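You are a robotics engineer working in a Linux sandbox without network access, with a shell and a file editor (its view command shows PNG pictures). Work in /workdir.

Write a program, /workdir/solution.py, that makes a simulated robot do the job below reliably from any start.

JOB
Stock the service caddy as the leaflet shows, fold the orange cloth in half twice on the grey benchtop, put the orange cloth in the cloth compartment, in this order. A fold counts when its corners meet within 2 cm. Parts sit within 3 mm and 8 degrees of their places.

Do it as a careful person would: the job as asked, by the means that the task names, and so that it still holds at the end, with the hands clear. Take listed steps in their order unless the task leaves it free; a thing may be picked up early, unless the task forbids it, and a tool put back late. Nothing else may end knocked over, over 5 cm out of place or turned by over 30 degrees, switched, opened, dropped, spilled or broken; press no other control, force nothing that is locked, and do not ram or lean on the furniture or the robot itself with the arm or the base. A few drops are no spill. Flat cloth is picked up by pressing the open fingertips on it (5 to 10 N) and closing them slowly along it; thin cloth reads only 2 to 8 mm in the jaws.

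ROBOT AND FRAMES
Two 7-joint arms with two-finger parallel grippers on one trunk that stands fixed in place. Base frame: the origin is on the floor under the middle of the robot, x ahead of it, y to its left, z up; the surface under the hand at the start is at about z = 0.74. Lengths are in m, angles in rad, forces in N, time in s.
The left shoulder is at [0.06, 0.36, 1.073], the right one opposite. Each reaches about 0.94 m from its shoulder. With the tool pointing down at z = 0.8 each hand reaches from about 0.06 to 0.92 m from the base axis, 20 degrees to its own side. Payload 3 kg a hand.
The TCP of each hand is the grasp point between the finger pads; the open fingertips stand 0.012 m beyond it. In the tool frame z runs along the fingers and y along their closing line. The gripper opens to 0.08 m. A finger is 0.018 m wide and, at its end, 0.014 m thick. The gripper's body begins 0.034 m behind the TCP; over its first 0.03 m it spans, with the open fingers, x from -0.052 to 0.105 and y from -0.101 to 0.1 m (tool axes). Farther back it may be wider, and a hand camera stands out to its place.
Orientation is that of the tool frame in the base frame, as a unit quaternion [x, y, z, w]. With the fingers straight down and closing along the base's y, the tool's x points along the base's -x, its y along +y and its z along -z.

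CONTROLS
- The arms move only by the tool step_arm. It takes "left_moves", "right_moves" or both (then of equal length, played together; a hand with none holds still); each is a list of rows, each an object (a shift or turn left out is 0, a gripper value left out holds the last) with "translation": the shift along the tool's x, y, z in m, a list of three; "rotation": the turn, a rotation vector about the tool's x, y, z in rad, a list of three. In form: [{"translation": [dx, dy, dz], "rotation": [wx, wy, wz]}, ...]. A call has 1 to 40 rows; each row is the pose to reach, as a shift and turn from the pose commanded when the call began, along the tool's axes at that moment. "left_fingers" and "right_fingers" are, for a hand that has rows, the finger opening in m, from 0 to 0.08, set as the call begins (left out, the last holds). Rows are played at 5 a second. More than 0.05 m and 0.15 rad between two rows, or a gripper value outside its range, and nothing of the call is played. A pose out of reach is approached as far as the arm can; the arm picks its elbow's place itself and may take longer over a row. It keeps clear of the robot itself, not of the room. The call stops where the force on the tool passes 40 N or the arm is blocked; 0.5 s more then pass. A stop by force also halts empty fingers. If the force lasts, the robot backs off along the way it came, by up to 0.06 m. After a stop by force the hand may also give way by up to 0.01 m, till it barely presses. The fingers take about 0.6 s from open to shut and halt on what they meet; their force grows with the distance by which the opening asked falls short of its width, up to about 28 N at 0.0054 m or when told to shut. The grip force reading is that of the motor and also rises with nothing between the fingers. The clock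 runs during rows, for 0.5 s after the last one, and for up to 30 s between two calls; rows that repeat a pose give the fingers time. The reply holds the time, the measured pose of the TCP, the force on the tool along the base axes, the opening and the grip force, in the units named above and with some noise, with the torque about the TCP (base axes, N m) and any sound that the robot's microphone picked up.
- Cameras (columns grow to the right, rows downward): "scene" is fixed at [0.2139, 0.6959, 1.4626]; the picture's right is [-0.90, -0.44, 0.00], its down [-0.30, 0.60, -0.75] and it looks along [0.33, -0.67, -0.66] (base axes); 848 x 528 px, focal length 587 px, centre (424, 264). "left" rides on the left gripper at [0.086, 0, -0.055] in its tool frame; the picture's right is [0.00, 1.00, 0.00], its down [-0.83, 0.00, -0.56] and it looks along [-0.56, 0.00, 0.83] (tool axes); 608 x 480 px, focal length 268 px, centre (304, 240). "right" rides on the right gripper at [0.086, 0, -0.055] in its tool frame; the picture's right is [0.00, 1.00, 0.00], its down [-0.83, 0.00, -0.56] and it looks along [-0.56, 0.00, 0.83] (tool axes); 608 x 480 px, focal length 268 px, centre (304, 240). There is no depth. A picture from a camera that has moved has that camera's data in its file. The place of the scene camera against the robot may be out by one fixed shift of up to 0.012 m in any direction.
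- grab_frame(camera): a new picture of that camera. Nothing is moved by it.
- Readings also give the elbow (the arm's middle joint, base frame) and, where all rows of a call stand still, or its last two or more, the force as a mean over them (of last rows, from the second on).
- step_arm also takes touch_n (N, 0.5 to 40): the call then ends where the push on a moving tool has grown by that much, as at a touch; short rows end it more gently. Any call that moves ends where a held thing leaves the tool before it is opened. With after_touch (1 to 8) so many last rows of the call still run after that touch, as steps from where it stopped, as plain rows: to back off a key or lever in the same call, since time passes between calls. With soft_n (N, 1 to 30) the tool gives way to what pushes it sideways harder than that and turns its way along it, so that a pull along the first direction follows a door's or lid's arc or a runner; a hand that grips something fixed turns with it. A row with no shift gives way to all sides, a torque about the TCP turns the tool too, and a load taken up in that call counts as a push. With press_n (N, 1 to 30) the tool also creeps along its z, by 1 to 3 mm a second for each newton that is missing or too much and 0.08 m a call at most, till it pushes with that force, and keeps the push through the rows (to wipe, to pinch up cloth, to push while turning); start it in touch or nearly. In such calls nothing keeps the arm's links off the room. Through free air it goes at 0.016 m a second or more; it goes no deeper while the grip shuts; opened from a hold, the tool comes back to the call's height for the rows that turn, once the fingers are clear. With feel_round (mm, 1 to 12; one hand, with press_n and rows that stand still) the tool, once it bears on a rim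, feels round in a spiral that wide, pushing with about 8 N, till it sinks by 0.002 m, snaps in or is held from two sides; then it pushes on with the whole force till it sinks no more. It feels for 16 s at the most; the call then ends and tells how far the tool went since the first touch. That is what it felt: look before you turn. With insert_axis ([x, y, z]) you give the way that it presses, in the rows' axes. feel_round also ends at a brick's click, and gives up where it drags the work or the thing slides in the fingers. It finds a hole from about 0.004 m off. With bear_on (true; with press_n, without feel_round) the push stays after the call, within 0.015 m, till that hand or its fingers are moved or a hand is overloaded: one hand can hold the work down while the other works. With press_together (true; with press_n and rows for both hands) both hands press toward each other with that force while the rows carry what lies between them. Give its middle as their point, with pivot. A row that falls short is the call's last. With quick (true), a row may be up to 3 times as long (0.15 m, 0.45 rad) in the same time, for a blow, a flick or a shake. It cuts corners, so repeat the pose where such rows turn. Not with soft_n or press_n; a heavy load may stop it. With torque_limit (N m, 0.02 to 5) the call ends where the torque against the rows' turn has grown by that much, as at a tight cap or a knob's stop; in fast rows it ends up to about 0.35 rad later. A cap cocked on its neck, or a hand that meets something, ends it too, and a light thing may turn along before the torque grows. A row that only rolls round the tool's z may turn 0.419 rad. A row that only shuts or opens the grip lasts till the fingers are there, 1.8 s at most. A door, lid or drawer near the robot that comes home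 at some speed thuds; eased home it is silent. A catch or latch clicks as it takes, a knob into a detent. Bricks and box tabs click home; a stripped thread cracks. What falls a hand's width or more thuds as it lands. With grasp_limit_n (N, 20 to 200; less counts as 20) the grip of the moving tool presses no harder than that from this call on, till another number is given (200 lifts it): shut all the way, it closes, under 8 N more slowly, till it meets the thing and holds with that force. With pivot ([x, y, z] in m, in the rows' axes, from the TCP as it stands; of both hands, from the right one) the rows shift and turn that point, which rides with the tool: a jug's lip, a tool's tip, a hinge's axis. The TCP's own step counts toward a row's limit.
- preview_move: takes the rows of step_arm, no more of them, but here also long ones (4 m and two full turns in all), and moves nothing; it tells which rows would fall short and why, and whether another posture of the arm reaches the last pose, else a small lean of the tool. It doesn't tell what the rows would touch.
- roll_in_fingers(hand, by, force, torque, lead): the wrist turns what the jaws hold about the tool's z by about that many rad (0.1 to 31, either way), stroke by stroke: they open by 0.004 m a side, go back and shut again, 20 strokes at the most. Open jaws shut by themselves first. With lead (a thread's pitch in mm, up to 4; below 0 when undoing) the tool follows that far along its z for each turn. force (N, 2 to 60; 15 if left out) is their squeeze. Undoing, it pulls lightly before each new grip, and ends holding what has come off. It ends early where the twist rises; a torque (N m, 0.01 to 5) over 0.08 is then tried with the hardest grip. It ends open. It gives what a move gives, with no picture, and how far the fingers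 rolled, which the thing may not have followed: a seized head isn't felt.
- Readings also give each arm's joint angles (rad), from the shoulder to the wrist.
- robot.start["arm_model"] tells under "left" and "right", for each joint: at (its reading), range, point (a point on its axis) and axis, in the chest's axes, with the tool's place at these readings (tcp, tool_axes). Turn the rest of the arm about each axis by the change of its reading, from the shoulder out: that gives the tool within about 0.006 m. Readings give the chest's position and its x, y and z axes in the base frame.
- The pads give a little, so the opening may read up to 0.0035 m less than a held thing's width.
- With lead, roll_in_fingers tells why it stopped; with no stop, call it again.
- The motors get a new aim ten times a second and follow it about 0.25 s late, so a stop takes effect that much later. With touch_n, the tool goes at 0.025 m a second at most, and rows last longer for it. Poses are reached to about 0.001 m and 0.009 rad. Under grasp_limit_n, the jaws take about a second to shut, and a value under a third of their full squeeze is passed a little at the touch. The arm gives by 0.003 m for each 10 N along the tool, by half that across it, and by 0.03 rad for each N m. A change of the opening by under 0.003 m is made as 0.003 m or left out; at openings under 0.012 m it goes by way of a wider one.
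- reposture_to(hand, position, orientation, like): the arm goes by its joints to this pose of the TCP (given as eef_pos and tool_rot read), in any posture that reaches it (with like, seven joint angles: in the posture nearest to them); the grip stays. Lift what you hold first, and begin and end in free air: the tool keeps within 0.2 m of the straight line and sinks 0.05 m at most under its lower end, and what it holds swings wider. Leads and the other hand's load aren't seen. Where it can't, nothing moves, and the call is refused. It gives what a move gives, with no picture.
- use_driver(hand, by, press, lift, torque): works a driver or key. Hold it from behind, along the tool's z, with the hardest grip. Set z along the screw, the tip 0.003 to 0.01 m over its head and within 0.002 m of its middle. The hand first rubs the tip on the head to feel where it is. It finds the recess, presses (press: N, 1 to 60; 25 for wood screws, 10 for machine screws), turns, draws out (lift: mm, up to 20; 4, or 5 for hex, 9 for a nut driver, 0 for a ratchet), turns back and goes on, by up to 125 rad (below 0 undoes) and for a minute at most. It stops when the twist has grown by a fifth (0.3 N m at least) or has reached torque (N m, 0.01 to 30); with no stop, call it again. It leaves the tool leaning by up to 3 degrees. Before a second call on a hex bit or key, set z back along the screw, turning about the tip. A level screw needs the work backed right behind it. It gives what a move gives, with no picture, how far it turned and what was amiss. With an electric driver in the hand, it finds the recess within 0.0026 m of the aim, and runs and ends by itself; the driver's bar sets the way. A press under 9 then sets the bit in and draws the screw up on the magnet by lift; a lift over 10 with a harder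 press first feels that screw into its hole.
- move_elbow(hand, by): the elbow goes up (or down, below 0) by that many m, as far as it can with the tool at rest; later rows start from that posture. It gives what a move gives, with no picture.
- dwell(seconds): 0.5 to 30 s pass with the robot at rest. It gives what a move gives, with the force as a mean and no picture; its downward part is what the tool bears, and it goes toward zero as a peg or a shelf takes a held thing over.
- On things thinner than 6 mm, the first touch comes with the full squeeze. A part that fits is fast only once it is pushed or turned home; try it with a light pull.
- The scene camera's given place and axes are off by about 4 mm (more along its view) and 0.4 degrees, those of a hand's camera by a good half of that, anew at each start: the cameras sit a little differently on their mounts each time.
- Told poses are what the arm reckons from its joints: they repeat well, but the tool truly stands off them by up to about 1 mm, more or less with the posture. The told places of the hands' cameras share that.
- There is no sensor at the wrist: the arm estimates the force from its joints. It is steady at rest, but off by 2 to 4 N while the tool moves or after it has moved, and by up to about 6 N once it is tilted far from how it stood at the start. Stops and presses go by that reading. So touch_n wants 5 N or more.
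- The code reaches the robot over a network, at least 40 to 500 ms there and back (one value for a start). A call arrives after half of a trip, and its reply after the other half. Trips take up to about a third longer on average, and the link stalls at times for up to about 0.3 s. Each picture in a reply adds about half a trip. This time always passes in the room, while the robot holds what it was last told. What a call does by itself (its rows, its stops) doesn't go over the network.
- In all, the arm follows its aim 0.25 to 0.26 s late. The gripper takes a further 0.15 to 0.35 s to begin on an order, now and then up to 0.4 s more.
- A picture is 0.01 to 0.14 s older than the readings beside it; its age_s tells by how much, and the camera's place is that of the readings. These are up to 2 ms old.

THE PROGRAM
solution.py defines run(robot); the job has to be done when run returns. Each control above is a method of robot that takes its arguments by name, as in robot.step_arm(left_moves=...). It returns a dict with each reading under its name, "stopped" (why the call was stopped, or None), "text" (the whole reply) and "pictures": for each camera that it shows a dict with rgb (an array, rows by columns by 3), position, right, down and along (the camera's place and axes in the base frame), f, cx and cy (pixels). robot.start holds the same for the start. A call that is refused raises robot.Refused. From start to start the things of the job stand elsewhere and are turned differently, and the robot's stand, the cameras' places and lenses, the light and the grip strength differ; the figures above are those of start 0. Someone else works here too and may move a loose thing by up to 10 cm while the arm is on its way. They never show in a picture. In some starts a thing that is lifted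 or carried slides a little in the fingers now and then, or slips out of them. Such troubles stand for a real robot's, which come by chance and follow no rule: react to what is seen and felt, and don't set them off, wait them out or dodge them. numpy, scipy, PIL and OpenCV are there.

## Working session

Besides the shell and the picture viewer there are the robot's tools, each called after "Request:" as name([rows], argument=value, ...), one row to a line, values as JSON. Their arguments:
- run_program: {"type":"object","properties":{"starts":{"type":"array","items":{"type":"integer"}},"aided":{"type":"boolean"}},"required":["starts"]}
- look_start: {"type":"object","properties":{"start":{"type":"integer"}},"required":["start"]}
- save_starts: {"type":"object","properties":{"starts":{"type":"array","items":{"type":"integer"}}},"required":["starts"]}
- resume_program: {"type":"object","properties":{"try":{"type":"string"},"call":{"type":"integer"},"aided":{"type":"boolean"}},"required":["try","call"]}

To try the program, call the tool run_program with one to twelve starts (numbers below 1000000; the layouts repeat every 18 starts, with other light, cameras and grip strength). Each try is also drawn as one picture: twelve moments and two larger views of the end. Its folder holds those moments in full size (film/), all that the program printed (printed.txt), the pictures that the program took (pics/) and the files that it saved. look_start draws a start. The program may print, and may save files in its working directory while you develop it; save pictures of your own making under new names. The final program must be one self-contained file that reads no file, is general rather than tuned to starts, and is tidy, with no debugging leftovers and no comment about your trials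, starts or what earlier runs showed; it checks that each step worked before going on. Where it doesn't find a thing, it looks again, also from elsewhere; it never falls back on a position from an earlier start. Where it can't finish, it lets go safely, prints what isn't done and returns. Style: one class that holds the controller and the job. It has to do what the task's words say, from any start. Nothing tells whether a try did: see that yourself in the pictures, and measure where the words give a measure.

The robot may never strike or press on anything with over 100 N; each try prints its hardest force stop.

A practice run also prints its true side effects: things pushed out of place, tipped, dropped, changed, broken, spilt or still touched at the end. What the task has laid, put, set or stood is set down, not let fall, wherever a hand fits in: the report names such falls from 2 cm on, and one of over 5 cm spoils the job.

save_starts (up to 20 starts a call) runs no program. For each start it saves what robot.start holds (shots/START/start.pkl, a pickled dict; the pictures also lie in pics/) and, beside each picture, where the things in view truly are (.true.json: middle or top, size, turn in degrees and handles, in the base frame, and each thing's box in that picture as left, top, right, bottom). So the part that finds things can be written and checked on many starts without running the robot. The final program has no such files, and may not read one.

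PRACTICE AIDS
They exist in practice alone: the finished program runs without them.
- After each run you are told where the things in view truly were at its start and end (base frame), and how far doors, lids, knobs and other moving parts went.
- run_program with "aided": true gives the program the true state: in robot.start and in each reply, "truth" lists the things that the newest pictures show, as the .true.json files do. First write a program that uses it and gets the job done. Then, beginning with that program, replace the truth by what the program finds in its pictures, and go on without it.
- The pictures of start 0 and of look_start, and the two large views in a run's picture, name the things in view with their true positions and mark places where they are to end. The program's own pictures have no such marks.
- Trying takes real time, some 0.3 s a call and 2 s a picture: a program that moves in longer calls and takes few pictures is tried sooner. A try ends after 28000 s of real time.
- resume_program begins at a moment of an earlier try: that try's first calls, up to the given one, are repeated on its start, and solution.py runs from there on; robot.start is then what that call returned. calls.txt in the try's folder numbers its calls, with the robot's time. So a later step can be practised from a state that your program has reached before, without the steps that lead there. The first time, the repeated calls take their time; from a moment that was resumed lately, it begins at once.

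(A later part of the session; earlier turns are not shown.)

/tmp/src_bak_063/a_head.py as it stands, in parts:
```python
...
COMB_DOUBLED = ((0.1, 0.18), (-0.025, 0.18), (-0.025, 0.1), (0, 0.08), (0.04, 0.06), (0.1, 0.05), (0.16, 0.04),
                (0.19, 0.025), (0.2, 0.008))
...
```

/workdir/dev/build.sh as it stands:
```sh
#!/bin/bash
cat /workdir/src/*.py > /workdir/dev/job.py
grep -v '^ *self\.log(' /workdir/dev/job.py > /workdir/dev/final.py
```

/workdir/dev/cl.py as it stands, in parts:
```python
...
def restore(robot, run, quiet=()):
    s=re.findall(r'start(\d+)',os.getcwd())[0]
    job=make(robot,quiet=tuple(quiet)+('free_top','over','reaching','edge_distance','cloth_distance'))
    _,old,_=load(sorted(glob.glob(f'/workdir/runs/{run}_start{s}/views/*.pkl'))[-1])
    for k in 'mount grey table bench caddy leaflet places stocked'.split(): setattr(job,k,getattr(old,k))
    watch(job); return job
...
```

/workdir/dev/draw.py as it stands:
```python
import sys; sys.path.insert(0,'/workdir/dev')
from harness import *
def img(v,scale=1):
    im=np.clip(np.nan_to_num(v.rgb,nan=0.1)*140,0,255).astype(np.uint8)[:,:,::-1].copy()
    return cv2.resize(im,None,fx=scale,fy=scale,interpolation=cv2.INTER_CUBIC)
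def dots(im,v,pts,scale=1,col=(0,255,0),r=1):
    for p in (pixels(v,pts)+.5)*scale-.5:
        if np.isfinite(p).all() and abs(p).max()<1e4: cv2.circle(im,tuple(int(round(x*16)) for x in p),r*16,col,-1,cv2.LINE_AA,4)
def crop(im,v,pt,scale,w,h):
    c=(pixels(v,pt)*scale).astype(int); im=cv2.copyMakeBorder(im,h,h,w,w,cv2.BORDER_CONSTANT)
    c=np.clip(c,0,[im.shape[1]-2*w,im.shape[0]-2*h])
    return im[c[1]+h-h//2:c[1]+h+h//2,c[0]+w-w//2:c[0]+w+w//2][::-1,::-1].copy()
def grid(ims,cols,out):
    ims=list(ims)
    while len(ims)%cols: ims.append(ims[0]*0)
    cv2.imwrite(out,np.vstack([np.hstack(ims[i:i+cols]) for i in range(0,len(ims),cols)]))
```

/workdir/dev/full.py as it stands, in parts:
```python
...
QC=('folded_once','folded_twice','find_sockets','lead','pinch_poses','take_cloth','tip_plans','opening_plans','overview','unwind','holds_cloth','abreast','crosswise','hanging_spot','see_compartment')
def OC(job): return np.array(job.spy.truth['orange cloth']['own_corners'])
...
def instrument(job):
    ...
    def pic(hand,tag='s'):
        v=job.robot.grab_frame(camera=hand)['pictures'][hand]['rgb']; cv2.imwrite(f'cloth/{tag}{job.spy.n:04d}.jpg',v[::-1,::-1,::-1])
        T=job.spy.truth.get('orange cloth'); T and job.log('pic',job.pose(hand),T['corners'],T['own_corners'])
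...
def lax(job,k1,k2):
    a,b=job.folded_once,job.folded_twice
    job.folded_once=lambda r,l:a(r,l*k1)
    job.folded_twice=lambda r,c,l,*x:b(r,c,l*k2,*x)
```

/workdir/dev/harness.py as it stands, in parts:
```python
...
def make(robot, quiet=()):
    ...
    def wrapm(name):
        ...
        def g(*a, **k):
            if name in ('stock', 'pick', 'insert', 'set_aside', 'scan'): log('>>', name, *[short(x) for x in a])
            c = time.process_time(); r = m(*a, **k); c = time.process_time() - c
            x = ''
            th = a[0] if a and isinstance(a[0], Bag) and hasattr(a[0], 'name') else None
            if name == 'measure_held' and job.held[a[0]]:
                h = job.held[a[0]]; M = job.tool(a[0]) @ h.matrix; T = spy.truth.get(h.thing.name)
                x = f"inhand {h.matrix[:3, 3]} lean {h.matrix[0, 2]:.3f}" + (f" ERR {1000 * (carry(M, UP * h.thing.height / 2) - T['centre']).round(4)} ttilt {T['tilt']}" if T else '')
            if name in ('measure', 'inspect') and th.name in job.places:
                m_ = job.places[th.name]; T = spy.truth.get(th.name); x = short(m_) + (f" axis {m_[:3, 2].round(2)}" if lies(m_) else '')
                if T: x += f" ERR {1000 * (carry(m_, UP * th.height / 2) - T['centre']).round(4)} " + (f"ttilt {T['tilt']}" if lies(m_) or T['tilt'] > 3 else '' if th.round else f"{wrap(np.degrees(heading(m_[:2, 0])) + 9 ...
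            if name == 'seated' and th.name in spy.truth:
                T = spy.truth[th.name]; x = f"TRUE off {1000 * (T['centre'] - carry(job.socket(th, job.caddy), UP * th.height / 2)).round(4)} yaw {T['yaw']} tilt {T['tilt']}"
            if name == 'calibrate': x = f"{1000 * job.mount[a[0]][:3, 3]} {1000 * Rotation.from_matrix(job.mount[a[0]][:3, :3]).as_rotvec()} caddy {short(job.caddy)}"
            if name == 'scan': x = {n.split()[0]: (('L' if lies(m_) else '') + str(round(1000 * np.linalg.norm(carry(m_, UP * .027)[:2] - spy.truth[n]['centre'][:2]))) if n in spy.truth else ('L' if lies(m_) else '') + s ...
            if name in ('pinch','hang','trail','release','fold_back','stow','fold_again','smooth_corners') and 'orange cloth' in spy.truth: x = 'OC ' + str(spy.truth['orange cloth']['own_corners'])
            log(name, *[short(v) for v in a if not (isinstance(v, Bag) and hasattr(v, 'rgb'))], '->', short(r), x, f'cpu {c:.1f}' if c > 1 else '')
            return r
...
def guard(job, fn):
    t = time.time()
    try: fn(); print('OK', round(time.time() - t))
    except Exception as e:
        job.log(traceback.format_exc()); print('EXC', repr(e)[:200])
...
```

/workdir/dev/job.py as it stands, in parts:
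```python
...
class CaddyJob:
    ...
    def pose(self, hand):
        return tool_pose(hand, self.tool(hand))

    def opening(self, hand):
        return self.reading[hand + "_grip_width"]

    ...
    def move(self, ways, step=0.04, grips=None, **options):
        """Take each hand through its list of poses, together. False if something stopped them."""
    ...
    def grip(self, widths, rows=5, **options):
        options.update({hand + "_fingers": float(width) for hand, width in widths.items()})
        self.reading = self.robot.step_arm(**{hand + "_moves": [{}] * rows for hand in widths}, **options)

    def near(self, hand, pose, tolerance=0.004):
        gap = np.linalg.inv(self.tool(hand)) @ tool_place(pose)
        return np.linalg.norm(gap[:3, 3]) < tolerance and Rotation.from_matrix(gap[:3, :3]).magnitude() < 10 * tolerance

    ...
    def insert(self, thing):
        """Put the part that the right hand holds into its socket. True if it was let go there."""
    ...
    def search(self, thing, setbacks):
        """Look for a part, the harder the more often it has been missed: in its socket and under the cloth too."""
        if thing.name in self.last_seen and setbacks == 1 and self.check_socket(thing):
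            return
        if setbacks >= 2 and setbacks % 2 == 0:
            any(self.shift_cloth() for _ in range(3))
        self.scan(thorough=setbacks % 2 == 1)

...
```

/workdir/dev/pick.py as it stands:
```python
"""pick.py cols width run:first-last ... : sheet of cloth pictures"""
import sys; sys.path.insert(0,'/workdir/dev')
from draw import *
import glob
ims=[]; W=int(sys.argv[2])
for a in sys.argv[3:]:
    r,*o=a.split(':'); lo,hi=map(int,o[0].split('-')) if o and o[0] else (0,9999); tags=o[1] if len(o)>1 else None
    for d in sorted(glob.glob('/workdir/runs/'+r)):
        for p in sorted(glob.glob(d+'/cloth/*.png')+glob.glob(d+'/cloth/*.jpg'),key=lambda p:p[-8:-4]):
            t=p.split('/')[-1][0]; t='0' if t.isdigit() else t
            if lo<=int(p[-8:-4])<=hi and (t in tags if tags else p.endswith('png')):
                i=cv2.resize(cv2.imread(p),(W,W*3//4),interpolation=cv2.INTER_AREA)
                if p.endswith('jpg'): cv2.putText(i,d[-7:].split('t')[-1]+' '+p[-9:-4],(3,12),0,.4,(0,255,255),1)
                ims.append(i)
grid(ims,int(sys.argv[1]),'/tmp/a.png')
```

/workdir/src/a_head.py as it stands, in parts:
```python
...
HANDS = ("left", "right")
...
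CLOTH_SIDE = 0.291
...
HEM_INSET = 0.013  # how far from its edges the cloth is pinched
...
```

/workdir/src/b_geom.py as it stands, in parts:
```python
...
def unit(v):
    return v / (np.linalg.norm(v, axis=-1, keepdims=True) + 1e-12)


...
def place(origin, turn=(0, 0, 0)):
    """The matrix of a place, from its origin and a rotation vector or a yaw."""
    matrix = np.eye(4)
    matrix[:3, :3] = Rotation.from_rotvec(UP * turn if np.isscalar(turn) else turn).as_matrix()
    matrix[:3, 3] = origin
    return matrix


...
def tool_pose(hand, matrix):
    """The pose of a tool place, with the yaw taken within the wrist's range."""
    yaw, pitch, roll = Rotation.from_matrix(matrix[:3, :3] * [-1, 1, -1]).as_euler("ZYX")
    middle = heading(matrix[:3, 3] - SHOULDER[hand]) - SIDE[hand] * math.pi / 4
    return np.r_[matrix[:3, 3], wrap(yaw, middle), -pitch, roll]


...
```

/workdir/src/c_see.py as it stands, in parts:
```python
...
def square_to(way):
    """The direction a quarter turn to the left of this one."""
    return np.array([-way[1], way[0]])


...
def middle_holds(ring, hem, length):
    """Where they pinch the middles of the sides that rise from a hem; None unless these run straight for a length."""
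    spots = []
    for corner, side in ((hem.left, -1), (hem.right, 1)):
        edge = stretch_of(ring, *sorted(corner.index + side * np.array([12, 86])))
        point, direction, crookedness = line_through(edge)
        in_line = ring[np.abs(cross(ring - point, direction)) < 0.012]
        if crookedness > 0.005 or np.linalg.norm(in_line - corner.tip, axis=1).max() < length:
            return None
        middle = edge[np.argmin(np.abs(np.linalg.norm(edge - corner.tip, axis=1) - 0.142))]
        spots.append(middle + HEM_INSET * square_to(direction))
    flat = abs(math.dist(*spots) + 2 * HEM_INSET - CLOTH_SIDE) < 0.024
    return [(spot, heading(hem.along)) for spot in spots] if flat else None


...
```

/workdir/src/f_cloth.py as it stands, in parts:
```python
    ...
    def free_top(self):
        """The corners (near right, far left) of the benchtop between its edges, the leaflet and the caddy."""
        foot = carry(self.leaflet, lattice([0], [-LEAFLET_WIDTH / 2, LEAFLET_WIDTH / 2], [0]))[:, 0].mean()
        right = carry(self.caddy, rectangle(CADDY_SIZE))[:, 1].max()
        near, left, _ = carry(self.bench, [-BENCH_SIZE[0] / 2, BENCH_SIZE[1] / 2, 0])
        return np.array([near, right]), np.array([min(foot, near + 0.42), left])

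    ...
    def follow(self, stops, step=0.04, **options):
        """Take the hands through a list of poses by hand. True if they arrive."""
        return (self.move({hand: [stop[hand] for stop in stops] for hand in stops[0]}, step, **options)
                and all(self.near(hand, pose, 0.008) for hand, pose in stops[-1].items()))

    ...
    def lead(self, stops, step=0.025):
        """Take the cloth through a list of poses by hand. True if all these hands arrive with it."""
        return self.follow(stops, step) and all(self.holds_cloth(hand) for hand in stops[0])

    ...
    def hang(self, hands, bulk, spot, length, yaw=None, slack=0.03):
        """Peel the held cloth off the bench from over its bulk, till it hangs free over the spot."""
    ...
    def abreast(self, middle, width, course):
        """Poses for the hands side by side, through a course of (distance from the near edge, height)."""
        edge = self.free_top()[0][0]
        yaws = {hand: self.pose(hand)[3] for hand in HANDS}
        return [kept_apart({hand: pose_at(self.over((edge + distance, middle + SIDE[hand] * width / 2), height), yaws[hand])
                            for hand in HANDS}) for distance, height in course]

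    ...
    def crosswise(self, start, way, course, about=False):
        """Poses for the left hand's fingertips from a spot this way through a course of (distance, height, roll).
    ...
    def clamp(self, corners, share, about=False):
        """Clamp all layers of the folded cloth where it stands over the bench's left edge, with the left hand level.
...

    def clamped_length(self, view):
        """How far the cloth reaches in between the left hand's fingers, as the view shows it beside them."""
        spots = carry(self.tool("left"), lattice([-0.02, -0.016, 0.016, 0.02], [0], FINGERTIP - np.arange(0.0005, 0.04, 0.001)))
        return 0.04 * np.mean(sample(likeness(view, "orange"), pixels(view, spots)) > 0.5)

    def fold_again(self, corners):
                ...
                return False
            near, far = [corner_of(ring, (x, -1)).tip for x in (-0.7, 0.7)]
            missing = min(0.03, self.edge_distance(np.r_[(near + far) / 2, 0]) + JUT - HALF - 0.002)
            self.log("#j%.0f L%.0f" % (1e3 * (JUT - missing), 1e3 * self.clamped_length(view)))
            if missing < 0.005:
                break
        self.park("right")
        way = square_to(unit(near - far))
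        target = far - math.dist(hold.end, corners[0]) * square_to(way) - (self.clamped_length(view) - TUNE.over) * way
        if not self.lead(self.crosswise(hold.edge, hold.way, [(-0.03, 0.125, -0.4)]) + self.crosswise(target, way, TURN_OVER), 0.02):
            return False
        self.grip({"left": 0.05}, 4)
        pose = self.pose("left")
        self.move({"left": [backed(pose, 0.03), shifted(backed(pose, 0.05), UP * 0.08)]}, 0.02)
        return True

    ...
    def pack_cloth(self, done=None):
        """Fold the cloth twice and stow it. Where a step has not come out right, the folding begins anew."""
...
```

View /tmp/a.png

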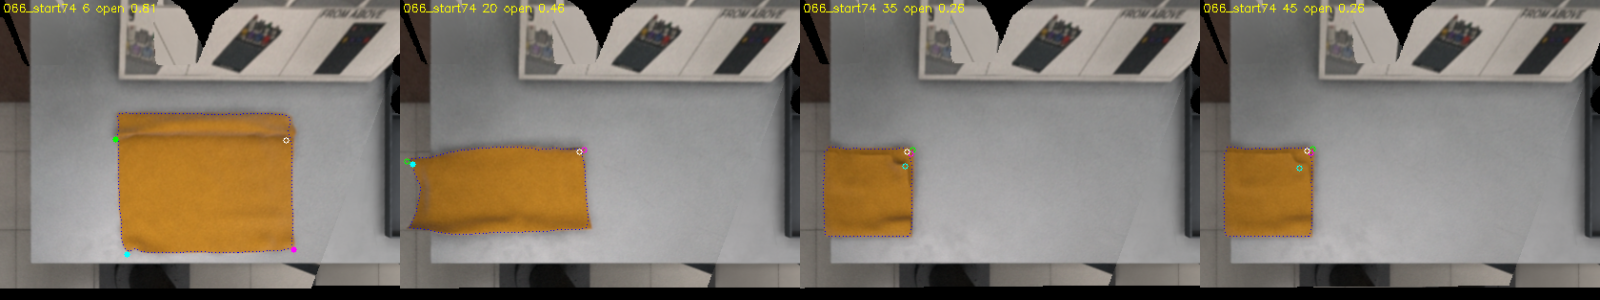

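```bash
cd /workdir; cat > dev/v10.py <<'E'
"""per F2: last rounds, pre-M corners (far-left rel. near-left), F2 corner vectors by identity"""
import sys,glob,re,ast,numpy as np
for run in sorted(sum([glob.glob('/workdir/runs/'+g) for g in sys.argv[1:]],[])):
    true=[];kinds=[];pre=None;ids=None;last=None
    for l in open(run+'/log.txt'):
        w=l.split()
        if len(w)<3: continue
        if w[2]=='TRUE':
            last=np.array(ast.literal_eval(l[l.index('[['):l.index(']]')+2])); op=float(w[-2])
        if w[2]=='PLAN':
            k=re.search(r'kind=(\w+)',l).group(1)[0].upper(); kinds.append(k+('%d'%(10*op) if k=='H' else ''))
            if k=='M':
                o=np.argsort(last[:,0]); near=sorted(o[:2],key=lambda i:-last[i,1]); far=sorted(o[2:],key=lambda i:-last[i,1])
                ids=[far[1],near[1],near[0],far[0]]; pre=(last[far[0]]-last[near[0]],last[far[1]]-last[near[1]],last[near,2]-.741)
        if w[2]=='#F2':
            c=(last[ids]-last[ids[0]])*1e3
            print(run.split('_')[-1][5:],w[0].rjust(4),' '.join(kinds[-4:-1]).ljust(9),'i%d'%ids[3],'preL %4.0f %4.0f %3.0f'%tuple(pre[0]*1e3),'preR %4.0f %4.0f %3.0f'%tuple(pre[1]*1e3),'| NR NL FL',*['%4.0f%4.0f%3.0f |'%tuple(x) for x in c[1:]],'z0 %.0f'%(1e3*(last[ids[0],2]-.741)))
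E
python dev/v10.py '061_*' '063_*' '066_*'
```

```text
45  413 P P P     i3 preL  221  -21  -4 preR  210    3   4 | NR NL FL   -3   7  3 |    4   2  6 |   19  30 33 | z0 0
46  505 P P H7    i3 preL  281  -19   3 preR  280   -9  11 | NR NL FL    0   5  3 |   -1   2 11 |    3  13  8 | z0 1
47  262 P P H7    i2 preL  203  -28  21 preR  249   -2  18 | NR NL FL    1  -4  5 |   -6   7  5 |   -5   5  6 | z0 7
49  338 P H7 H7   i3 preL  205  -10  12 preR  175   13   9 | NR NL FL   -3   0  0 |   -4  -1  6 |   -3   8 11 | z0 0
50  319 H6 H8 H8  i2 preL  164  -29  10 preR  215  -17   8 | NR NL FL   -5  -6  3 |   -5  -3  4 |   -5  -3  5 | z0 9
51  264 P P H7    i0 preL  204  -16  20 preR  230   -2  -1 | NR NL FL   -4  -2  4 |    0   9 14 |   -1   7 16 | z0 0
51  362 P P H8    i0 preL  214   17   5 preR  221   29  20 | NR NL FL   -2   1  0 |    6   8 15 |    4   4 17 | z0 0
54  365 H7 M H4   i1 preL  218   -3  -3 preR  189   -3  -8 | NR NL FL    3   7  7 |    7  -2  8 |   12   8 17 | z0 0
55  296 P P H7    i0 preL  287   12   9 preR  271   17   7 | NR NL FL    1 -12  7 |   -3   8  5 |    3  -7  9 | z0 0
55  436 T P H7    i0 preL  240   15   4 preR  250    7   6 | NR NL FL   -2 -11  0 |   -9   6  7 |   -3  -8 13 | z0 0
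55  562 P H6 H9   i1 preL  282  -36  12 preR  276  -24  12 | NR NL FL    2   9  1 |    1   0  2 |    1  10 11 | z0 3
55  798 H5 M H5   i1 preL  206   -5   5 preR  206   -3  -3 | NR NL FL    0   5  5 |    0   0  6 |    0   6  7 | z0 2
57  706 M H4 H8   i2 preL  281   29   4 preR  256   35  -5 | NR NL FL  -11 -12  4 |  -16  -2 -2 |  -17  -3 14 | z0 3
57  988 H7 H9 H9  i2 preL  244   36   1 preR  225   44  19 | NR NL FL  -14 -15 -3 |  -17  -7  3 |  -17 -11 12 | z0 4
58  326 T P P     i3 preL  219  -44  21 preR  220  -34   0 | NR NL FL    1   4  4 |   -1  -2  7 |   -1   6  8 | z0 0
59  338 P P H7    i1 preL  229    8  -1 preR  202   12   4 | NR NL FL   -2   3  0 |    1   0  2 |   12  10 19 | z0 1
59  915 P P H7    i1 preL  219  -17  14 preR  214   11  10 | NR NL FL   -2   3  2 |    2   0  8 |    0   6  9 | z0 0
60  882 H8 M H5   i2 preL  202    6   1 preR  208    8   1 | NR NL FL   -1 -15  1 |   10   9 20 |   21 -10 16 | z0 -1
61  597 P H6 H7   i3 preL  212  -19   7 preR  213  -18   1 | NR NL FL   -3   8  2 |    3  -1  7 |    4  10 17 | z0 0
62  586 M H5 H7   i2 preL  188    9 -10 preR  175   34   5 | NR NL FL   -3  -3  0 |    1   2  4 |    0   3 11 | z0 0
62  788 P H7 H8   i1 preL  204  -18   0 preR  189    5   0 | NR NL FL   -4   2  2 |    1   1  9 |    5  21 16 | z0 0
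64  698 P H8 H9   i2 preL  281   16  13 preR  279   34   1 | NR NL FL   -1  -4  1 |    6   0 14 |    4   0 17 | z0 1
66  381 H8 M H4   i3 preL  192  -19  -4 preR  196  -10   6 | NR NL FL    2   3  1 |    4  -1  5 |    8   3 19 | z0 0
69  317 T P H8    i0 preL  218   -3  19 preR  249   -1   3 | NR NL FL   -2   3  0 |   16  13  8 |    2   5 12 | z0 0
74  276 P H6 H7   i0 preL  191   19   0 preR  183   13   2 | NR NL FL    0  -6  0 |    4   6 13 |    5  -2 15 | z0 0
74   45           i0 preL  191   19   0 preR  183   13   2 | NR NL FL   -3  -6 -2 |  -28  13 -3 |    4 -10 -2 | z0 6
```

```bash
cd /workdir; grep -n -A3 "COMB_DOUBLED" /tmp/src_bak_063/a_head.py; sed -n 369,392p runs/063_start74/log.txt | cut -c1-200 | tail -12
```

```text
49:COMB_DOUBLED = ((0.1, 0.18), (-0.025, 0.18), (-0.025, 0.1), (0, 0.08), (0.04, 0.06), (0.1, 0.05), (0.16, 0.04),
50-                (0.19, 0.025), (0.2, 0.008))
51-DRAG = ((-0.012, 0.03, -1.3), (-0.04, 0.075, -0.9), (-0.07, 0.1, -0.6))  # this and the next from its left edge
52-PEEL = ((-0.004, 0.03, -1.3), (0.016, 0.07, -0.8), (0.056, 0.12, -0.3), (0.076, 0.17, 0))
 245  614.9   . 4r l[0.4506, 0.3017, 0.7606] w0.0403 F[-0.5, -0.1, 1.3] r[0.4514, 0.0405, 0.7602] w0.0403 F[-1.0, 0.5, 0.8] {'left_fingers': 0.04, 'right_fingers': 0.04}  
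 246  617.1   . 6r l[0.4507, 0.3822, 0.9126] w0.0403 F[1.9, -2.4, 2.8] r[0.4505, -0.0397, 0.9126] w0.0403 F[-0.9, 0.2, 0.5]   
 246  617.1 release (left, right) -> None OC [[0.32, 0.314, 0.721], [0.323, 0.305, 0.736], [0.324, 0.022, 0.741], [0.324, 0.028, 0.741]] 
 246  617.1 fold_once [0.4191, -0.0014] -> True  
 246  617.1 open_cloth arr(512, 2) (stocking, right, pair, pair, hem, hem) -> first fold  
 246  617.1 keep_hold -> None  
 247  621.1   . 14r l[0.4272, 0.1545, 1.0226] w0.0403 F[0.7, -1.1, 1.9] r[0.4281, -0.1652, 1.0233] w0.0403 F[-0.2, 0.7, 0.2] {'left_fingers': 0.04, 'right_fingers': 0.04}  
 249  621.1 see_cloth -> arr(420, 2)  
 249  621.1 TRUE [[0.32, 0.314, 0.721], [0.323, 0.305, 0.736], [0.324, 0.022, 0.741], [0.324, 0.028, 0.741]] 0.51 0.756
 249  621.1 #F1 [[3,-9,15],[0,6,0]] e-0,3,3,-14 l2,16,7,2 c2,3,1,3
 249  621.1 #q [0.1, 0.4, 0.8, 0.3, 0.8]
 249  621.1 #jut 21
```

```bash
cd /workdir; cp -r src /tmp/src_toward; cp /tmp/src_bak_063/*.py src/; python - <<'E'
def sub(p,a,b):
    s=open(p).read(); assert a in s,(p,a); open(p,'w').write(s.replace(a,b))
sub('src/c_see.py',"axis=1) - CLOTH_SIDE / 2))]","axis=1) - 0.142))]")
sub('src/a_head.py',"""(0.1, 0.05), (0.16, 0.04),
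                (0.19, 0.025), (0.2, 0.008))""","""(0.1, 0.05), (0.17, 0.04))
TUNE = Bag(over=0.004, dab=((0.13, 0.072), (0.09, 0.088), (0.06, 0.085), (0.04, 0.07), (0.04, 0.07), (0.08, 0.088), (0.13, 0.07), (0.17, 0.04)))
LAY_DOUBLED = ((0.19, 0.025), (0.2, 0.008))""")
sub('src/f_cloth.py',"0.004, COMB_DOUBLED), 0.02)","0.004, COMB_DOUBLED + TUNE.dab + LAY_DOUBLED), 0.02)")
sub('src/f_cloth.py',"- self.clamped_length(view) * way","- (self.clamped_length(view) - TUNE.over) * way")
E
sh dev/build.sh; cat >> dev/full.py <<'E'
def stepwise(job,name='fold_once',every=1):
    """log the true corners after each stop of the leads inside one method"""
    m=getattr(job,name); lead=job.lead
    def g(*a,**k):
        def l(stops,step=.025):
            if len(stops)>17 and stops[-1] is stops[-2]: return lead(stops,step)
            ok=True
            for s in stops:
                ok=lead([s],step); h=list(s)[0]; job.log('@',(1e3*(job.pose(h)[:3]-[job.free_top()[0][0],0,.752])).round().astype(int).tolist(),(1e3*(OC(job)-[job.free_top()[0][0],0,.741])).round().astype(int).tolist())
            return ok
        job.lead=l; r=m(*a,**k); job.lead=lead; return r
    setattr(job,name,g)
def nostow(job):
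    def g(*a): raise StopIteration
    job.stow=g
E
cat > solution.py <<'E'
import sys; sys.path.insert(0,'/workdir/dev')
from full import *
def run(robot):
    job=restore(robot,'063',QC); instrument(job); job.spy.cap=job.spy.t+150; job.log('STOCKED'); lax(job,2,2); stepwise(job); nostow(job)
    guard(job,lambda:job.pack_cloth(["hem"]))
E
```

```text
(no output)
```

Request:
resume_program(try="063_start74", call=235, aided=true)

```text
start 74: the program ran to its end; ended at 717 s after 63 calls; force stops 0; side effects: none; picture: runs/067_start74/film.png
truly, at the start (base frame, m): white cleaner bottle middle [0.696, 0.245, 0.776], turned 138.0 degrees; black battery pack middle [0.511, 0.242, 0.769], turned 169.0 degrees; green screw tube middle [0.355, 0.042, 0.769], turned -119.0 degrees; brown oil bottle middle [0.385, 0.148, 0.77], turned 63.0 degrees; yellow grease pot middle [0.623, 0.245, 0.76], turned 83.0 degrees; purple fuse box middle [0.318, 0.204, 0.76], turned 102.0 degrees; blue servo tester middle [0.418, 0.062, 0.767], turned 125.0 degrees; red horn box middle [0.446, 0.188, 0.761], turned 44.0 degrees; orange cloth middle [0.41, -0.131, 0.758], its own corners [[0.507, -0.075, 0.741], [0.454, -0.155, 0.741], [0.361, -0.137, 0.765], [0.436, -0.07, 0.761]], 23% lying open; grey benchtop top [0.543, -0.125, 0.74], turned -90.0 degrees; cloth compartment top [0.396, -0.403, 0.744], turned -90.0 degrees; service caddy middle [0.455, -0.403, 0.752], turned -90.0 degrees; service caddy leaflet middle [0.652, -0.067, 0.873], turned -91.0 degrees
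truly, at the end (base frame, m): white cleaner bottle middle [0.583, -0.333, 0.78], turned -131.0 degrees; black battery pack middle [0.583, -0.381, 0.773], turned -90.0 degrees; green screw tube middle [0.583, -0.427, 0.773], turned -61.0 degrees; brown oil bottle middle [0.583, -0.474, 0.774], turned 119.0 degrees; yellow grease pot middle [0.521, -0.334, 0.764], turned 13.0 degrees; purple fuse box middle [0.521, -0.38, 0.764], turned 90.0 degrees; blue servo tester middle [0.521, -0.428, 0.771], turned -90.0 degrees; red horn box middle [0.521, -0.475, 0.765], turned 90.0 degrees; orange cloth middle [0.386, 0.242, 0.743], its own corners [[0.319, 0.173, 0.756], [0.317, 0.179, 0.754], [0.318, 0.171, 0.742], [0.318, 0.178, 0.741]], 26% lying open; grey benchtop top [0.543, -0.125, 0.74], turned -90.0 degrees; cloth compartment top [0.396, -0.403, 0.744], turned -90.0 degrees; service caddy leaflet middle [0.652, -0.067, 0.873], turned -91.0 degrees; service caddy middle [0.455, -0.404, 0.752], turned -90.0 degrees
EXC StopIteration()
```

```bash
cd /workdir; python dev/cs.py '067_*'; python dev/v10.py '067_*'; grep " @ \|TRUE" runs/067_start74/log.txt | cut -c1-160; python dev/pick.py 4 400 '067_*'
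```

```text
74: t574 |6:.81 M |36:.51 #F1 [[2,-6,17],[-1,5,0]] e-1,1,3,-15 l4,14,7,3 c2,3,1,3 #q [0.2, 0.4, 0.8, 0.0, 0.9] #jut 20 #w2.2 #j13 L20 #j25 L20 |53:.26 #pre d16/28 w0 |63:.26 #F2 [[0,-7,1],[-1,1,13],[1,-5,15]] d8/16 e4,-2,-3,-2 l3,4,1,1 c0,2,1,1 #q [0.4, 0.0, 0.3, 0.0, 0.1, 0.6] T715
74   63           i0 preL  191   19   0 preR  183   13   2 | NR NL FL    0  -7  1 |   -1   1 13 |    1  -5 15 | z0 0
   6  579.4 TRUE [[0.459, 0.149, 0.741], [0.268, 0.13, 0.741], [0.275, -0.151, 0.741], [0.458, -0.138, 0.743]] 0.81 0.759
  15  609.3 @ [101, 301, 180] [[114, 324, 53], [105, 306, 54], [98, 26, 50], [121, 35, 58]]
  16  611.8 @ [-25, 303, 180] [[-13, 329, 61], [-28, 314, 64], [-24, 32, 49], [-7, 39, 58]]
  17  613.9 @ [-25, 302, 100] [[-15, 330, -19], [-30, 314, -15], [-28, 32, -31], [-6, 40, -22]]
  18  615.3 @ [1, 300, 81] [[7, 327, -42], [-8, 310, -37], [-7, 29, -51], [9, 36, -45]]
  19  617.0 @ [40, 302, 60] [[17, 322, -57], [6, 306, -54], [-5, 25, -56], [9, 33, -49]]
  20  619.0 @ [99, 301, 51] [[-7, 320, -20], [-8, 305, -13], [-9, 25, -11], [-6, 30, -13]]
  21  620.8 @ [171, 301, 40] [[54, 321, -10], [55, 306, -1], [57, 24, 0], [56, 29, 0]]
  22  622.5 @ [129, 302, 72] [[53, 319, -13], [54, 305, -3], [57, 24, 0], [56, 29, 0]]
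  23  624.1 @ [90, 301, 89] [[50, 319, -12], [49, 303, -2], [57, 24, 0], [56, 30, 0]]
  24  625.5 @ [60, 302, 86] [[46, 317, -17], [46, 303, -4], [55, 26, 0], [55, 31, 0]]
  25  626.9 @ [40, 302, 70] [[45, 314, -21], [44, 304, -4], [54, 28, 0], [54, 33, 0]]
  26  628.2 @ [40, 301, 70] [[45, 314, -21], [44, 304, -4], [54, 28, 0], [54, 33, 0]]
  27  629.7 @ [80, 302, 89] [[46, 317, -19], [46, 304, -5], [54, 28, 0], [54, 33, 0]]
  28  631.2 @ [131, 301, 70] [[48, 320, -13], [48, 305, -3], [54, 27, 0], [54, 32, 0]]
  29  632.8 @ [169, 302, 41] [[54, 321, -12], [53, 306, -3], [56, 26, 0], [54, 32, 0]]
  30  634.2 @ [191, 301, 25] [[67, 322, -11], [67, 306, -3], [71, 24, 0], [69, 29, 0]]
  31  635.5 @ [199, 302, 7] [[71, 319, -17], [72, 307, -5], [73, 24, 0], [72, 29, 0]]
  36  643.8 TRUE [[0.321, 0.313, 0.718], [0.323, 0.307, 0.735], [0.324, 0.024, 0.741], [0.323, 0.029, 0.741]] 0.51 0.755
  53  690.6 TRUE [[0.325, 0.176, 0.768], [0.323, 0.187, 0.763], [0.319, 0.171, 0.741], [0.318, 0.177, 0.741]] 0.26 0.768
  63  715.2 TRUE [[0.319, 0.173, 0.756], [0.317, 0.179, 0.754], [0.318, 0.171, 0.742], [0.318, 0.178, 0.741]] 0.26 0.756
```

View /tmp/a.png

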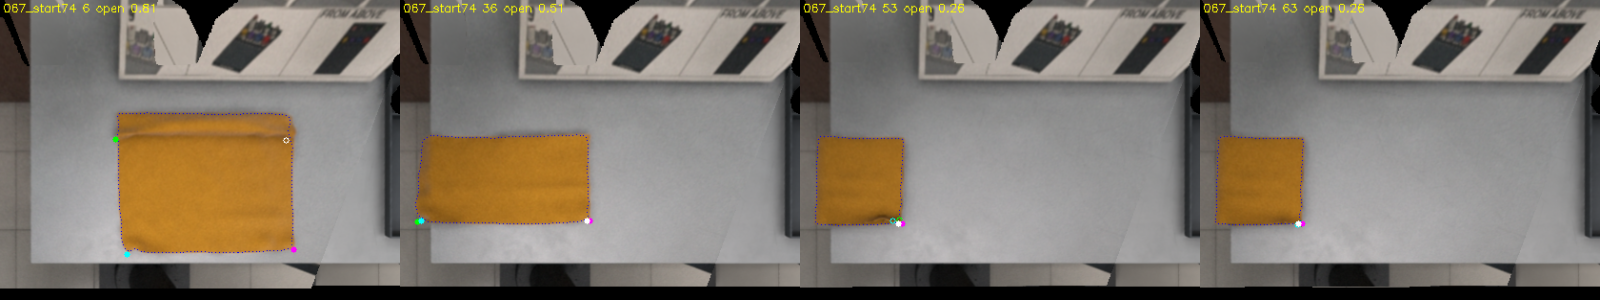

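```bash
cd /workdir; python - <<'E'
def sub(p,a,b):
    s=open(p).read(); assert a in s,(p,a); open(p,'w').write(s.replace(a,b))
sub('src/a_head.py',"(0.04, 0.07), (0.04, 0.07), (0.08, 0.088), (0.13, 0.07), (0.17, 0.04)))","(0.04, 0.068), (0.05, 0.085), (0.055, 0.15)), aside=0.05)")
sub('src/a_head.py',"LAY_DOUBLED = ((0.19, 0.025), (0.2, 0.008))","LAY_DOUBLED = ((0.055, 0.15), (0.055, 0.15), (0.06, 0.135), (0.1, 0.1), (0.15, 0.06), (0.19, 0.025), (0.2, 0.008))")
sub('src/f_cloth.py',"""        if not (self.hang(HANDS, bulk, np.array([low[0] + COMB_DOUBLED[0][0], middle]), COMB_DOUBLED[0][1], slack=0.01)
                and self.lead(self.abreast(middle, CLOTH_SIDE - 2 * HEM_INSET - 0.004, COMB_DOUBLED + TUNE.dab + LAY_DOUBLED), 0.02)):""",
"""        width = CLOTH_SIDE - 2 * HEM_INSET - 0.004
        if not (self.hang(HANDS, bulk, np.array([low[0] + COMB_DOUBLED[0][0], middle - TUNE.aside]), COMB_DOUBLED[0][1], slack=0.01)
                and self.lead(self.abreast(middle - TUNE.aside, width, COMB_DOUBLED + TUNE.dab)
                              + self.abreast(middle, width, LAY_DOUBLED), 0.02)):""")
E
sh dev/build.sh; sed -i 's/if len(stops)>17 and stops\[-1\] is stops\[-2\]/if stops[-1] is stops[-2]/' dev/full.py; sed -i 's/t+150/t+165/' solution.py
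```

```text
(no output)
```

Request:
resume_program(try="063_start74", call=235, aided=true)

```text
start 74: the program ran to its end; ended at 725 s after 66 calls; force stops 0; side effects: none; picture: runs/068_start74/film.png
truly, at the start (base frame, m): white cleaner bottle middle [0.696, 0.245, 0.776], turned 138.0 degrees; black battery pack middle [0.511, 0.242, 0.769], turned 169.0 degrees; green screw tube middle [0.355, 0.042, 0.769], turned -119.0 degrees; brown oil bottle middle [0.385, 0.148, 0.77], turned 63.0 degrees; yellow grease pot middle [0.623, 0.245, 0.76], turned 83.0 degrees; purple fuse box middle [0.318, 0.204, 0.76], turned 102.0 degrees; blue servo tester middle [0.418, 0.062, 0.767], turned 125.0 degrees; red horn box middle [0.446, 0.188, 0.761], turned 44.0 degrees; orange cloth middle [0.41, -0.131, 0.758], its own corners [[0.507, -0.075, 0.741], [0.454, -0.155, 0.741], [0.361, -0.137, 0.765], [0.436, -0.07, 0.761]], 23% lying open; grey benchtop top [0.543, -0.125, 0.74], turned -90.0 degrees; cloth compartment top [0.396, -0.403, 0.744], turned -90.0 degrees; service caddy middle [0.455, -0.403, 0.752], turned -90.0 degrees; service caddy leaflet middle [0.652, -0.067, 0.873], turned -91.0 degrees
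truly, at the end (base frame, m): white cleaner bottle middle [0.583, -0.333, 0.78], turned -131.0 degrees; black battery pack middle [0.583, -0.381, 0.773], turned -90.0 degrees; green screw tube middle [0.583, -0.427, 0.773], turned -61.0 degrees; brown oil bottle middle [0.583, -0.474, 0.774], turned 119.0 degrees; yellow grease pot middle [0.521, -0.334, 0.764], turned 13.0 degrees; purple fuse box middle [0.521, -0.38, 0.764], turned 90.0 degrees; blue servo tester middle [0.521, -0.428, 0.771], turned -90.0 degrees; red horn box middle [0.521, -0.475, 0.765], turned 90.0 degrees; orange cloth middle [0.385, 0.239, 0.743], its own corners [[0.319, 0.174, 0.758], [0.318, 0.178, 0.757], [0.317, 0.167, 0.741], [0.345, 0.173, 0.741]], 25% lying open; grey benchtop top [0.543, -0.125, 0.74], turned -90.0 degrees; cloth compartment top [0.396, -0.403, 0.744], turned -90.0 degrees; service caddy leaflet middle [0.652, -0.067, 0.873], turned -91.0 degrees; service caddy middle [0.455, -0.404, 0.752], turned -90.0 degrees
EXC StopIteration()
```

```bash
cd /workdir; python dev/cs.py '068_*'; python dev/v10.py '068_*'; grep " @ \|TRUE" runs/068_start74/log.txt | cut -c13-160
```

```text
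74: t574 |6:.81 M |39:.5 #F1 [[-19,-8,13],[25,7,0]] e-3,1,1,-12 l2,13,7,3 c2,8,1,3 #q [0.5, 0.2, 0.8, 0.0, 0.7] #jut 20 #w2.2 #j13 L20 #j23 L21 |56:.25 #pre d26/32 w0 |66:.25 #F2 [[-28,-6,0],[-27,5,16],[-26,1,17]] d29/32 e6,-1,-2,2 l3,5,2,1 c2,1,1,1 #q [0.5, 0.0, 0.2, 0.2, 0.2, 1.9] T723
74   66           i0 preL  191   19   0 preR  183   13   2 | NR NL FL  -28  -6  0 |  -27   5 16 |  -26   1 17 | z0 0
TRUE [[0.459, 0.149, 0.741], [0.268, 0.13, 0.741], [0.275, -0.151, 0.741], [0.458, -0.138, 0.743]] 0.81 0.759
@ [101, 252, 180] [[119, 273, 53], [112, 255, 53], [101, -25, 51], [124, -16, 59]]
@ [-26, 252, 180] [[-22, 280, 60], [-28, 262, 61], [-30, -20, 49], [-12, -11, 57]]
@ [-25, 251, 100] [[-14, 280, -19], [-22, 262, -19], [-27, -20, -31], [-5, -10, -22]]
@ [0, 251, 81] [[7, 278, -42], [-1, 260, -41], [-9, -22, -52], [10, -13, -44]]
@ [40, 252, 60] [[12, 275, -54], [4, 256, -53], [-5, -26, -56], [9, -18, -49]]
@ [101, 252, 51] [[-5, 272, -15], [-7, 255, -11], [-9, -26, -11], [-6, -20, -13]]
@ [169, 252, 40] [[50, 271, 0], [52, 253, 1], [58, -29, 0], [57, -22, 0]]
@ [130, 251, 72] [[50, 271, 0], [51, 253, 1], [58, -29, 0], [57, -22, 0]]
@ [90, 252, 89] [[47, 271, 0], [46, 252, 0], [57, -28, 0], [57, -22, 0]]
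@ [60, 251, 86] [[44, 271, 0], [44, 252, 0], [56, -27, 0], [56, -21, 0]]
@ [40, 252, 68] [[44, 271, 0], [43, 252, 0], [55, -25, 0], [55, -19, 0]]
@ [49, 252, 85] [[42, 272, 0], [41, 253, 0], [54, -24, 0], [54, -18, 0]]
@ [56, 251, 150] [[62, 276, 18], [57, 257, 24], [52, -25, 22], [68, -20, 20]]
@ [55, 301, 151] [[66, 325, 19], [53, 307, 26], [49, 25, 21], [65, 30, 19]]
@ [55, 301, 151] [[66, 325, 19], [53, 307, 26], [49, 25, 21], [65, 30, 19]]
@ [60, 302, 135] [[64, 325, 3], [56, 307, 10], [52, 25, 7], [68, 31, 4]]
@ [100, 301, 101] [[58, 319, -16], [51, 305, -6], [41, 26, 0], [67, 31, 0]]
@ [150, 302, 60] [[67, 319, -14], [50, 306, -6], [51, 23, 0], [77, 29, 0]]
@ [190, 301, 26] [[86, 319, -12], [69, 306, -6], [71, 21, 0], [97, 28, 0]]
@ [200, 302, 8] [[93, 317, -17], [75, 306, -7], [74, 21, 0], [100, 28, 0]]
TRUE [[0.344, 0.314, 0.721], [0.325, 0.306, 0.734], [0.325, 0.021, 0.741], [0.35, 0.028, 0.741]] 0.5 0.753
TRUE [[0.332, 0.175, 0.77], [0.327, 0.187, 0.764], [0.32, 0.167, 0.741], [0.345, 0.173, 0.741]] 0.25 0.77
TRUE [[0.319, 0.174, 0.758], [0.318, 0.178, 0.757], [0.317, 0.167, 0.741], [0.345, 0.173, 0.741]] 0.25 0.758
```

```bash
cd /workdir; cp /tmp/src_bak_063/*.py src/; sed -n 17,66p src/b_geom.py; python - <<'E'
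def sub(p,a,b):
    s=open(p).read(); assert a in s,(p,a); open(p,'w').write(s.replace(a,b))
sub('src/c_see.py',"axis=1) - CLOTH_SIDE / 2))]","axis=1) - 0.142))]")
sub('src/a_head.py',"DRAG = ((","TUNE = Bag(over=0.004, crimp=1.4, cell=0.027, axes=[(1, -1)])\nDRAG = ((")
sub('src/f_cloth.py',"- self.clamped_length(view) * way","- (self.clamped_length(view) - TUNE.over) * way")
sub('src/f_cloth.py','''    def clamped_length(''','''    def uncurl(self, corners):
        """Bend the oblong's left corners up once, against the curl that pinching has left in them."""
        hold = self.clamp(corners, 0.92)
        if hold is None:
            return
        tool, bends = self.tool("left"), []
        for a, b in TUNE.axes:
            axis = unit(a * square_to(hold.way) + b * hold.way)
            hinge = np.r_[corners[1] + TUNE.cell * (hold.way if a else square_to(hold.way)), self.table + 0.002]
            out = [tool_pose("left", place(hinge, np.r_[axis, 0] * angle) @ place(-hinge) @ tool)
                   for angle in np.linspace(0, TUNE.crimp, 8)]
            bends += out + out[::-1]
        self.follow([{"left": pose} for pose in bends])
        self.grip({"left": 0.07})
        self.follow(self.crosswise(hold.edge, hold.way, [(-0.045, 0, -math.pi / 2), (-0.065, 0.032, -math.pi / 2)]))

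    def clamped_length(''')
sub('src/f_cloth.py','''        hold = self.clamp(corners, 0.58)''','''        self.uncurl(corners)
        hold = self.clamp(corners, 0.58)''')
E
sh dev/build.sh; sed -i "s/'pinch','hang','trail',/'pinch','hang','trail','uncurl',/" dev/harness.py; sed -i 's/stepwise(job); //' solution.py; cat solution.py
```

```text
def place(origin, turn=(0, 0, 0)):
    """The matrix of a place, from its origin and a rotation vector or a yaw."""
    matrix = np.eye(4)
    matrix[:3, :3] = Rotation.from_rotvec(UP * turn if np.isscalar(turn) else turn).as_matrix()
    matrix[:3, 3] = origin
    return matrix


def carry(matrix, points):
    return np.asarray(points) @ matrix[:3, :3].T + matrix[:3, 3]


def tool_place(pose):
    matrix = place(pose[:3])
    matrix[:3, :3] = Rotation.from_euler("ZYX", [pose[3], -pose[4], pose[5]]).as_matrix() * [-1, 1, -1]
    return matrix


def tool_pose(hand, matrix):
    """The pose of a tool place, with the yaw taken within the wrist's range."""
    yaw, pitch, roll = Rotation.from_matrix(matrix[:3, :3] * [-1, 1, -1]).as_euler("ZYX")
    middle = heading(matrix[:3, 3] - SHOULDER[hand]) - SIDE[hand] * math.pi / 4
    return np.r_[matrix[:3, 3], wrap(yaw, middle), -pitch, roll]


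def pose_at(point, yaw=0.0, pitch=0.0, roll=0.0):
    return np.r_[point, yaw, pitch, roll]


def shifted(pose, by):
    return pose + np.r_[by, 0, 0, 0]


def lifted(poses, by):
    return {hand: shifted(pose, UP * by) for hand, pose in poses.items()}


def backed(pose, distance):
    return shifted(pose, -distance * tool_place(pose)[:3, 2])


def viewing(point, distance, yaw=0.0, pitch=-0.3):
    """The tool pose whose camera has the point in the clear part of its picture."""
    axes = tool_place(pose_at((0, 0, 0), yaw, pitch))[:3, :3]
    camera = np.asarray(point) - distance * axes @ [-0.37, 0, 0.93]
    return pose_at(camera - axes @ [0.086, 0, -0.055], yaw, pitch)


def steps_between(a, b, step, turn=0.13):
    return max(1, math.ceil(max(np.linalg.norm(b[:3] - a[:3]) / step, np.linalg.norm(b[3:] - a[3:]) / turn)))
import sys; sys.path.insert(0,'/workdir/dev')
from full import *
def run(robot):
    job=restore(robot,'063',QC); instrument(job); job.spy.cap=job.spy.t+165; job.log('STOCKED'); lax(job,2,2); nostow(job)
    guard(job,lambda:job.pack_cloth(["hem"]))
```

Request:
resume_program(try="063_start74", call=235, aided=true)

```text
start 74: the program ran to its end; ended at 716 s after 51 calls; force stops 0; side effects: none; picture: runs/069_start74/film.png
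truly, at the start (base frame, m): white cleaner bottle middle [0.696, 0.245, 0.776], turned 138.0 degrees; black battery pack middle [0.511, 0.242, 0.769], turned 169.0 degrees; green screw tube middle [0.355, 0.042, 0.769], turned -119.0 degrees; brown oil bottle middle [0.385, 0.148, 0.77], turned 63.0 degrees; yellow grease pot middle [0.623, 0.245, 0.76], turned 83.0 degrees; purple fuse box middle [0.318, 0.204, 0.76], turned 102.0 degrees; blue servo tester middle [0.418, 0.062, 0.767], turned 125.0 degrees; red horn box middle [0.446, 0.188, 0.761], turned 44.0 degrees; orange cloth middle [0.41, -0.131, 0.758], its own corners [[0.507, -0.075, 0.741], [0.454, -0.155, 0.741], [0.361, -0.137, 0.765], [0.436, -0.07, 0.761]], 23% lying open; grey benchtop top [0.543, -0.125, 0.74], turned -90.0 degrees; cloth compartment top [0.396, -0.403, 0.744], turned -90.0 degrees; service caddy middle [0.455, -0.403, 0.752], turned -90.0 degrees; service caddy leaflet middle [0.652, -0.067, 0.873], turned -91.0 degrees
truly, at the end (base frame, m): white cleaner bottle middle [0.583, -0.333, 0.78], turned -131.0 degrees; black battery pack middle [0.583, -0.381, 0.773], turned -90.0 degrees; green screw tube middle [0.583, -0.427, 0.773], turned -61.0 degrees; brown oil bottle middle [0.583, -0.474, 0.774], turned 119.0 degrees; yellow grease pot middle [0.521, -0.334, 0.764], turned 13.0 degrees; purple fuse box middle [0.521, -0.38, 0.764], turned 90.0 degrees; blue servo tester middle [0.521, -0.428, 0.771], turned -90.0 degrees; red horn box middle [0.521, -0.475, 0.765], turned 90.0 degrees; orange cloth middle [0.377, 0.243, 0.744], its own corners [[0.304, 0.239, 0.747], [0.306, 0.214, 0.749], [0.311, 0.185, 0.741], [0.31, 0.195, 0.74]], 22% lying open; grey benchtop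 top [0.543, -0.125, 0.74], turned -90.0 degrees; cloth compartment top [0.396, -0.403, 0.744], turned -90.0 degrees; service caddy leaflet middle [0.652, -0.067, 0.873], turned -91.0 degrees; service caddy middle [0.455, -0.404, 0.752], turned -90.0 degrees
EXC StopIteration()
```

```bash
cd /workdir; python dev/cs.py '069_*'; python dev/v10.py '069_*'; sed -n '/#F1/,/fold_again/p' runs/069_start74/log.txt | cut -c1-170 | head -24; grep TRUE runs/069_start74/log.txt | tail -2
```

```text
74: t574 |6:.81 M |20:.51 #F1 [[3,-10,14],[-1,6,0]] e0,3,2,-11 l3,15,6,2 c2,2,1,3 #q [0.0, 0.3, 0.7, 0.3, 0.7] #jut 24 #w2.2 #jut 21 #w2.5 #j41 L15 |41:.22 #pre d55/55 w0 |51:.22 #F2 [[1,-10,1],[-6,44,7],[-4,19,9]] d54/55 e2,-16,7,-22 l1,1,3,1 c1,1,1,1 #q [0.1, 0.2, 0.7, 0.7, 0.3, 0.7] T714
74   51           i0 preL  191   19   0 preR  183   13   2 | NR NL FL    1 -10  1 |   -4  19  9 |   -6  44  7 | z0 -1
  20  626.9 #F1 [[3,-10,14],[-1,6,0]] e0,3,2,-11 l3,15,6,2 c2,2,1,3
  20  626.9 #q [0.0, 0.3, 0.7, 0.3, 0.7]
  20  626.9 #jut 24
  21  631.8   . 12r r[0.381, -0.5441, 1.0011] w0.0403 F[0.4, -0.6, 0.4]   
  22  635.6   . 14r l[0.3305, 0.3485, 0.7394] w0.0704 F[5.0, -4.3, 1.1] {'left_fingers': 0.07}  
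  23  638.3   . 5r l[0.3309, 0.3117, 0.7408] w0.0704 F[3.9, -3.9, 1.0] M[0.39, -0.24, -0.61] Z[    1. -1000.] {'touch_n': 12}  
  24  641.0   . 5r l[0.3312, 0.3114, 0.7408] w0.0022 F[4.1, -3.6, 1.8] {'left_fingers': 0.0}  
  24  641.0 #w2.2
  24  641.0 clamp [[0.4632, 0.3071], [0.3195, 0.3177], [0.3197, 0.0236], [0.4657, 0.0266]] 0.9200 -> {end=[0.331, 0.3168] edge=[0.331, 0.2926] way=[0.0007, -1.0] leaf=0.0
  25  648.7   . 34r l[0.3312, 0.3116, 0.7406] w0.0022 F[4.9, -1.7, 0.7]   
  26  651.3   . 5r l[0.3312, 0.3118, 0.7406] w0.0697 F[4.8, -1.9, 0.3] {'left_fingers': 0.07}  
  27  652.7   . 2r l[0.3311, 0.3702, 0.7722] w0.0697 F[5.0, -4.6, -0.1]   
  27  652.7 uncurl [[0.4632, 0.3071], [0.3195, 0.3177], [0.3197, 0.0236], [0.4657, 0.0266]] -> None OC [[0.319, 0.302, 0.693], [0.319, 0.305, 0.705], [0.319, 0.05, 0.741]
  27  652.7 #jut 21
  28  656.8   . 13r l[0.379, 0.3484, 0.7403] w0.0697 F[5.3, -3.1, 1.6] {'left_fingers': 0.07}  
  29  659.4   . 5r l[0.381, 0.3109, 0.7399] w0.0697 F[4.7, -3.6, 0.4] M[0.05, -0.06, -0.46] Z[   -0. -1000.] {'touch_n': 12}  
  30  662.2   . 5r l[0.3809, 0.3114, 0.7398] w0.0025 F[5.1, -2.6, 0.6] {'left_fingers': 0.0}  
  30  662.2 #w2.5
  30  662.2 clamp [[0.4632, 0.3071], [0.3195, 0.3177], [0.3197, 0.0236], [0.4657, 0.0266]] 0.5800 -> {end=[0.3798, 0.3132] edge=[0.3798, 0.2926] way=[0.0007, -1.0] leaf=0
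  31  665.2   . 10r l[0.3796, 0.3696, 0.8504] w0.0025 F[1.1, -3.3, 3.2]   
  32  671.0   . 21r r[0.3814, 0.2095, 0.9476] w0.0799 F[-0.8, -1.5, 1.2] {'right_fingers': 0.08}  
  33  672.8   . 4r l[0.3797, 0.3943, 0.8502] w0.0025 F[1.7, -2.2, 1.7]   
  34  672.8 clamped_length -> 0.0150  
  34  672.8 #j41 L15
  41  691.4 TRUE [[0.304, 0.239, 0.746], [0.307, 0.217, 0.748], [0.312, 0.185, 0.741], [0.311, 0.194, 0.74]] 0.22 0.764
  51  714.5 TRUE [[0.304, 0.239, 0.747], [0.306, 0.214, 0.749], [0.311, 0.185, 0.741], [0.31, 0.195, 0.74]] 0.22 0.764
```

```bash
cd /workdir; cat >> dev/full.py <<'E'
def trace(job,name,pics=None,stop=False):
    """log the true corners after each move inside one method"""
    m=getattr(job,name); move=job.move; grip=job.grip
    def note(h):
        job.log('@',(1e3*(job.pose(h)[:3]-[0,0,.741])).round().astype(int).tolist(),job.pose(h)[3:].round(2).tolist(),round(job.opening(h)*1e3,1),(1e3*(OC(job)-[0,0,.741])).round().astype(int).tolist())
    def mv(ways,*a,**k):
        h=list(ways)[0]; L=ways[h]; n=3 if len(L)>8 else len(L)
        for i in range(0,len(L),n):
            r=move({x:w[i:i+n] for x,w in ways.items()},*a,**k); note(h)
            if not r: break
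        return r
    def gr(w,*a,**k):
        grip(w,*a,**k); note(list(w)[0]); pics and job.spy.pic(pics)
    def g(*a,**k):
        job.move=mv; job.grip=gr; r=m(*a,**k); job.move=move; job.grip=grip
        if stop: raise StopIteration
        return r
    setattr(job,name,g)
E
cat > solution.py <<'E'
import sys; sys.path.insert(0,'/workdir/dev')
from full import *
def run(robot):
    job=restore(robot,'063',QC); instrument(job); job.spy.cap=job.spy.t+165; job.log('STOCKED'); lax(job,2,2); trace(job,'uncurl','left',True)
    guard(job,lambda:job.pack_cloth(["hem"]))
E
```

```text
(no output)
```

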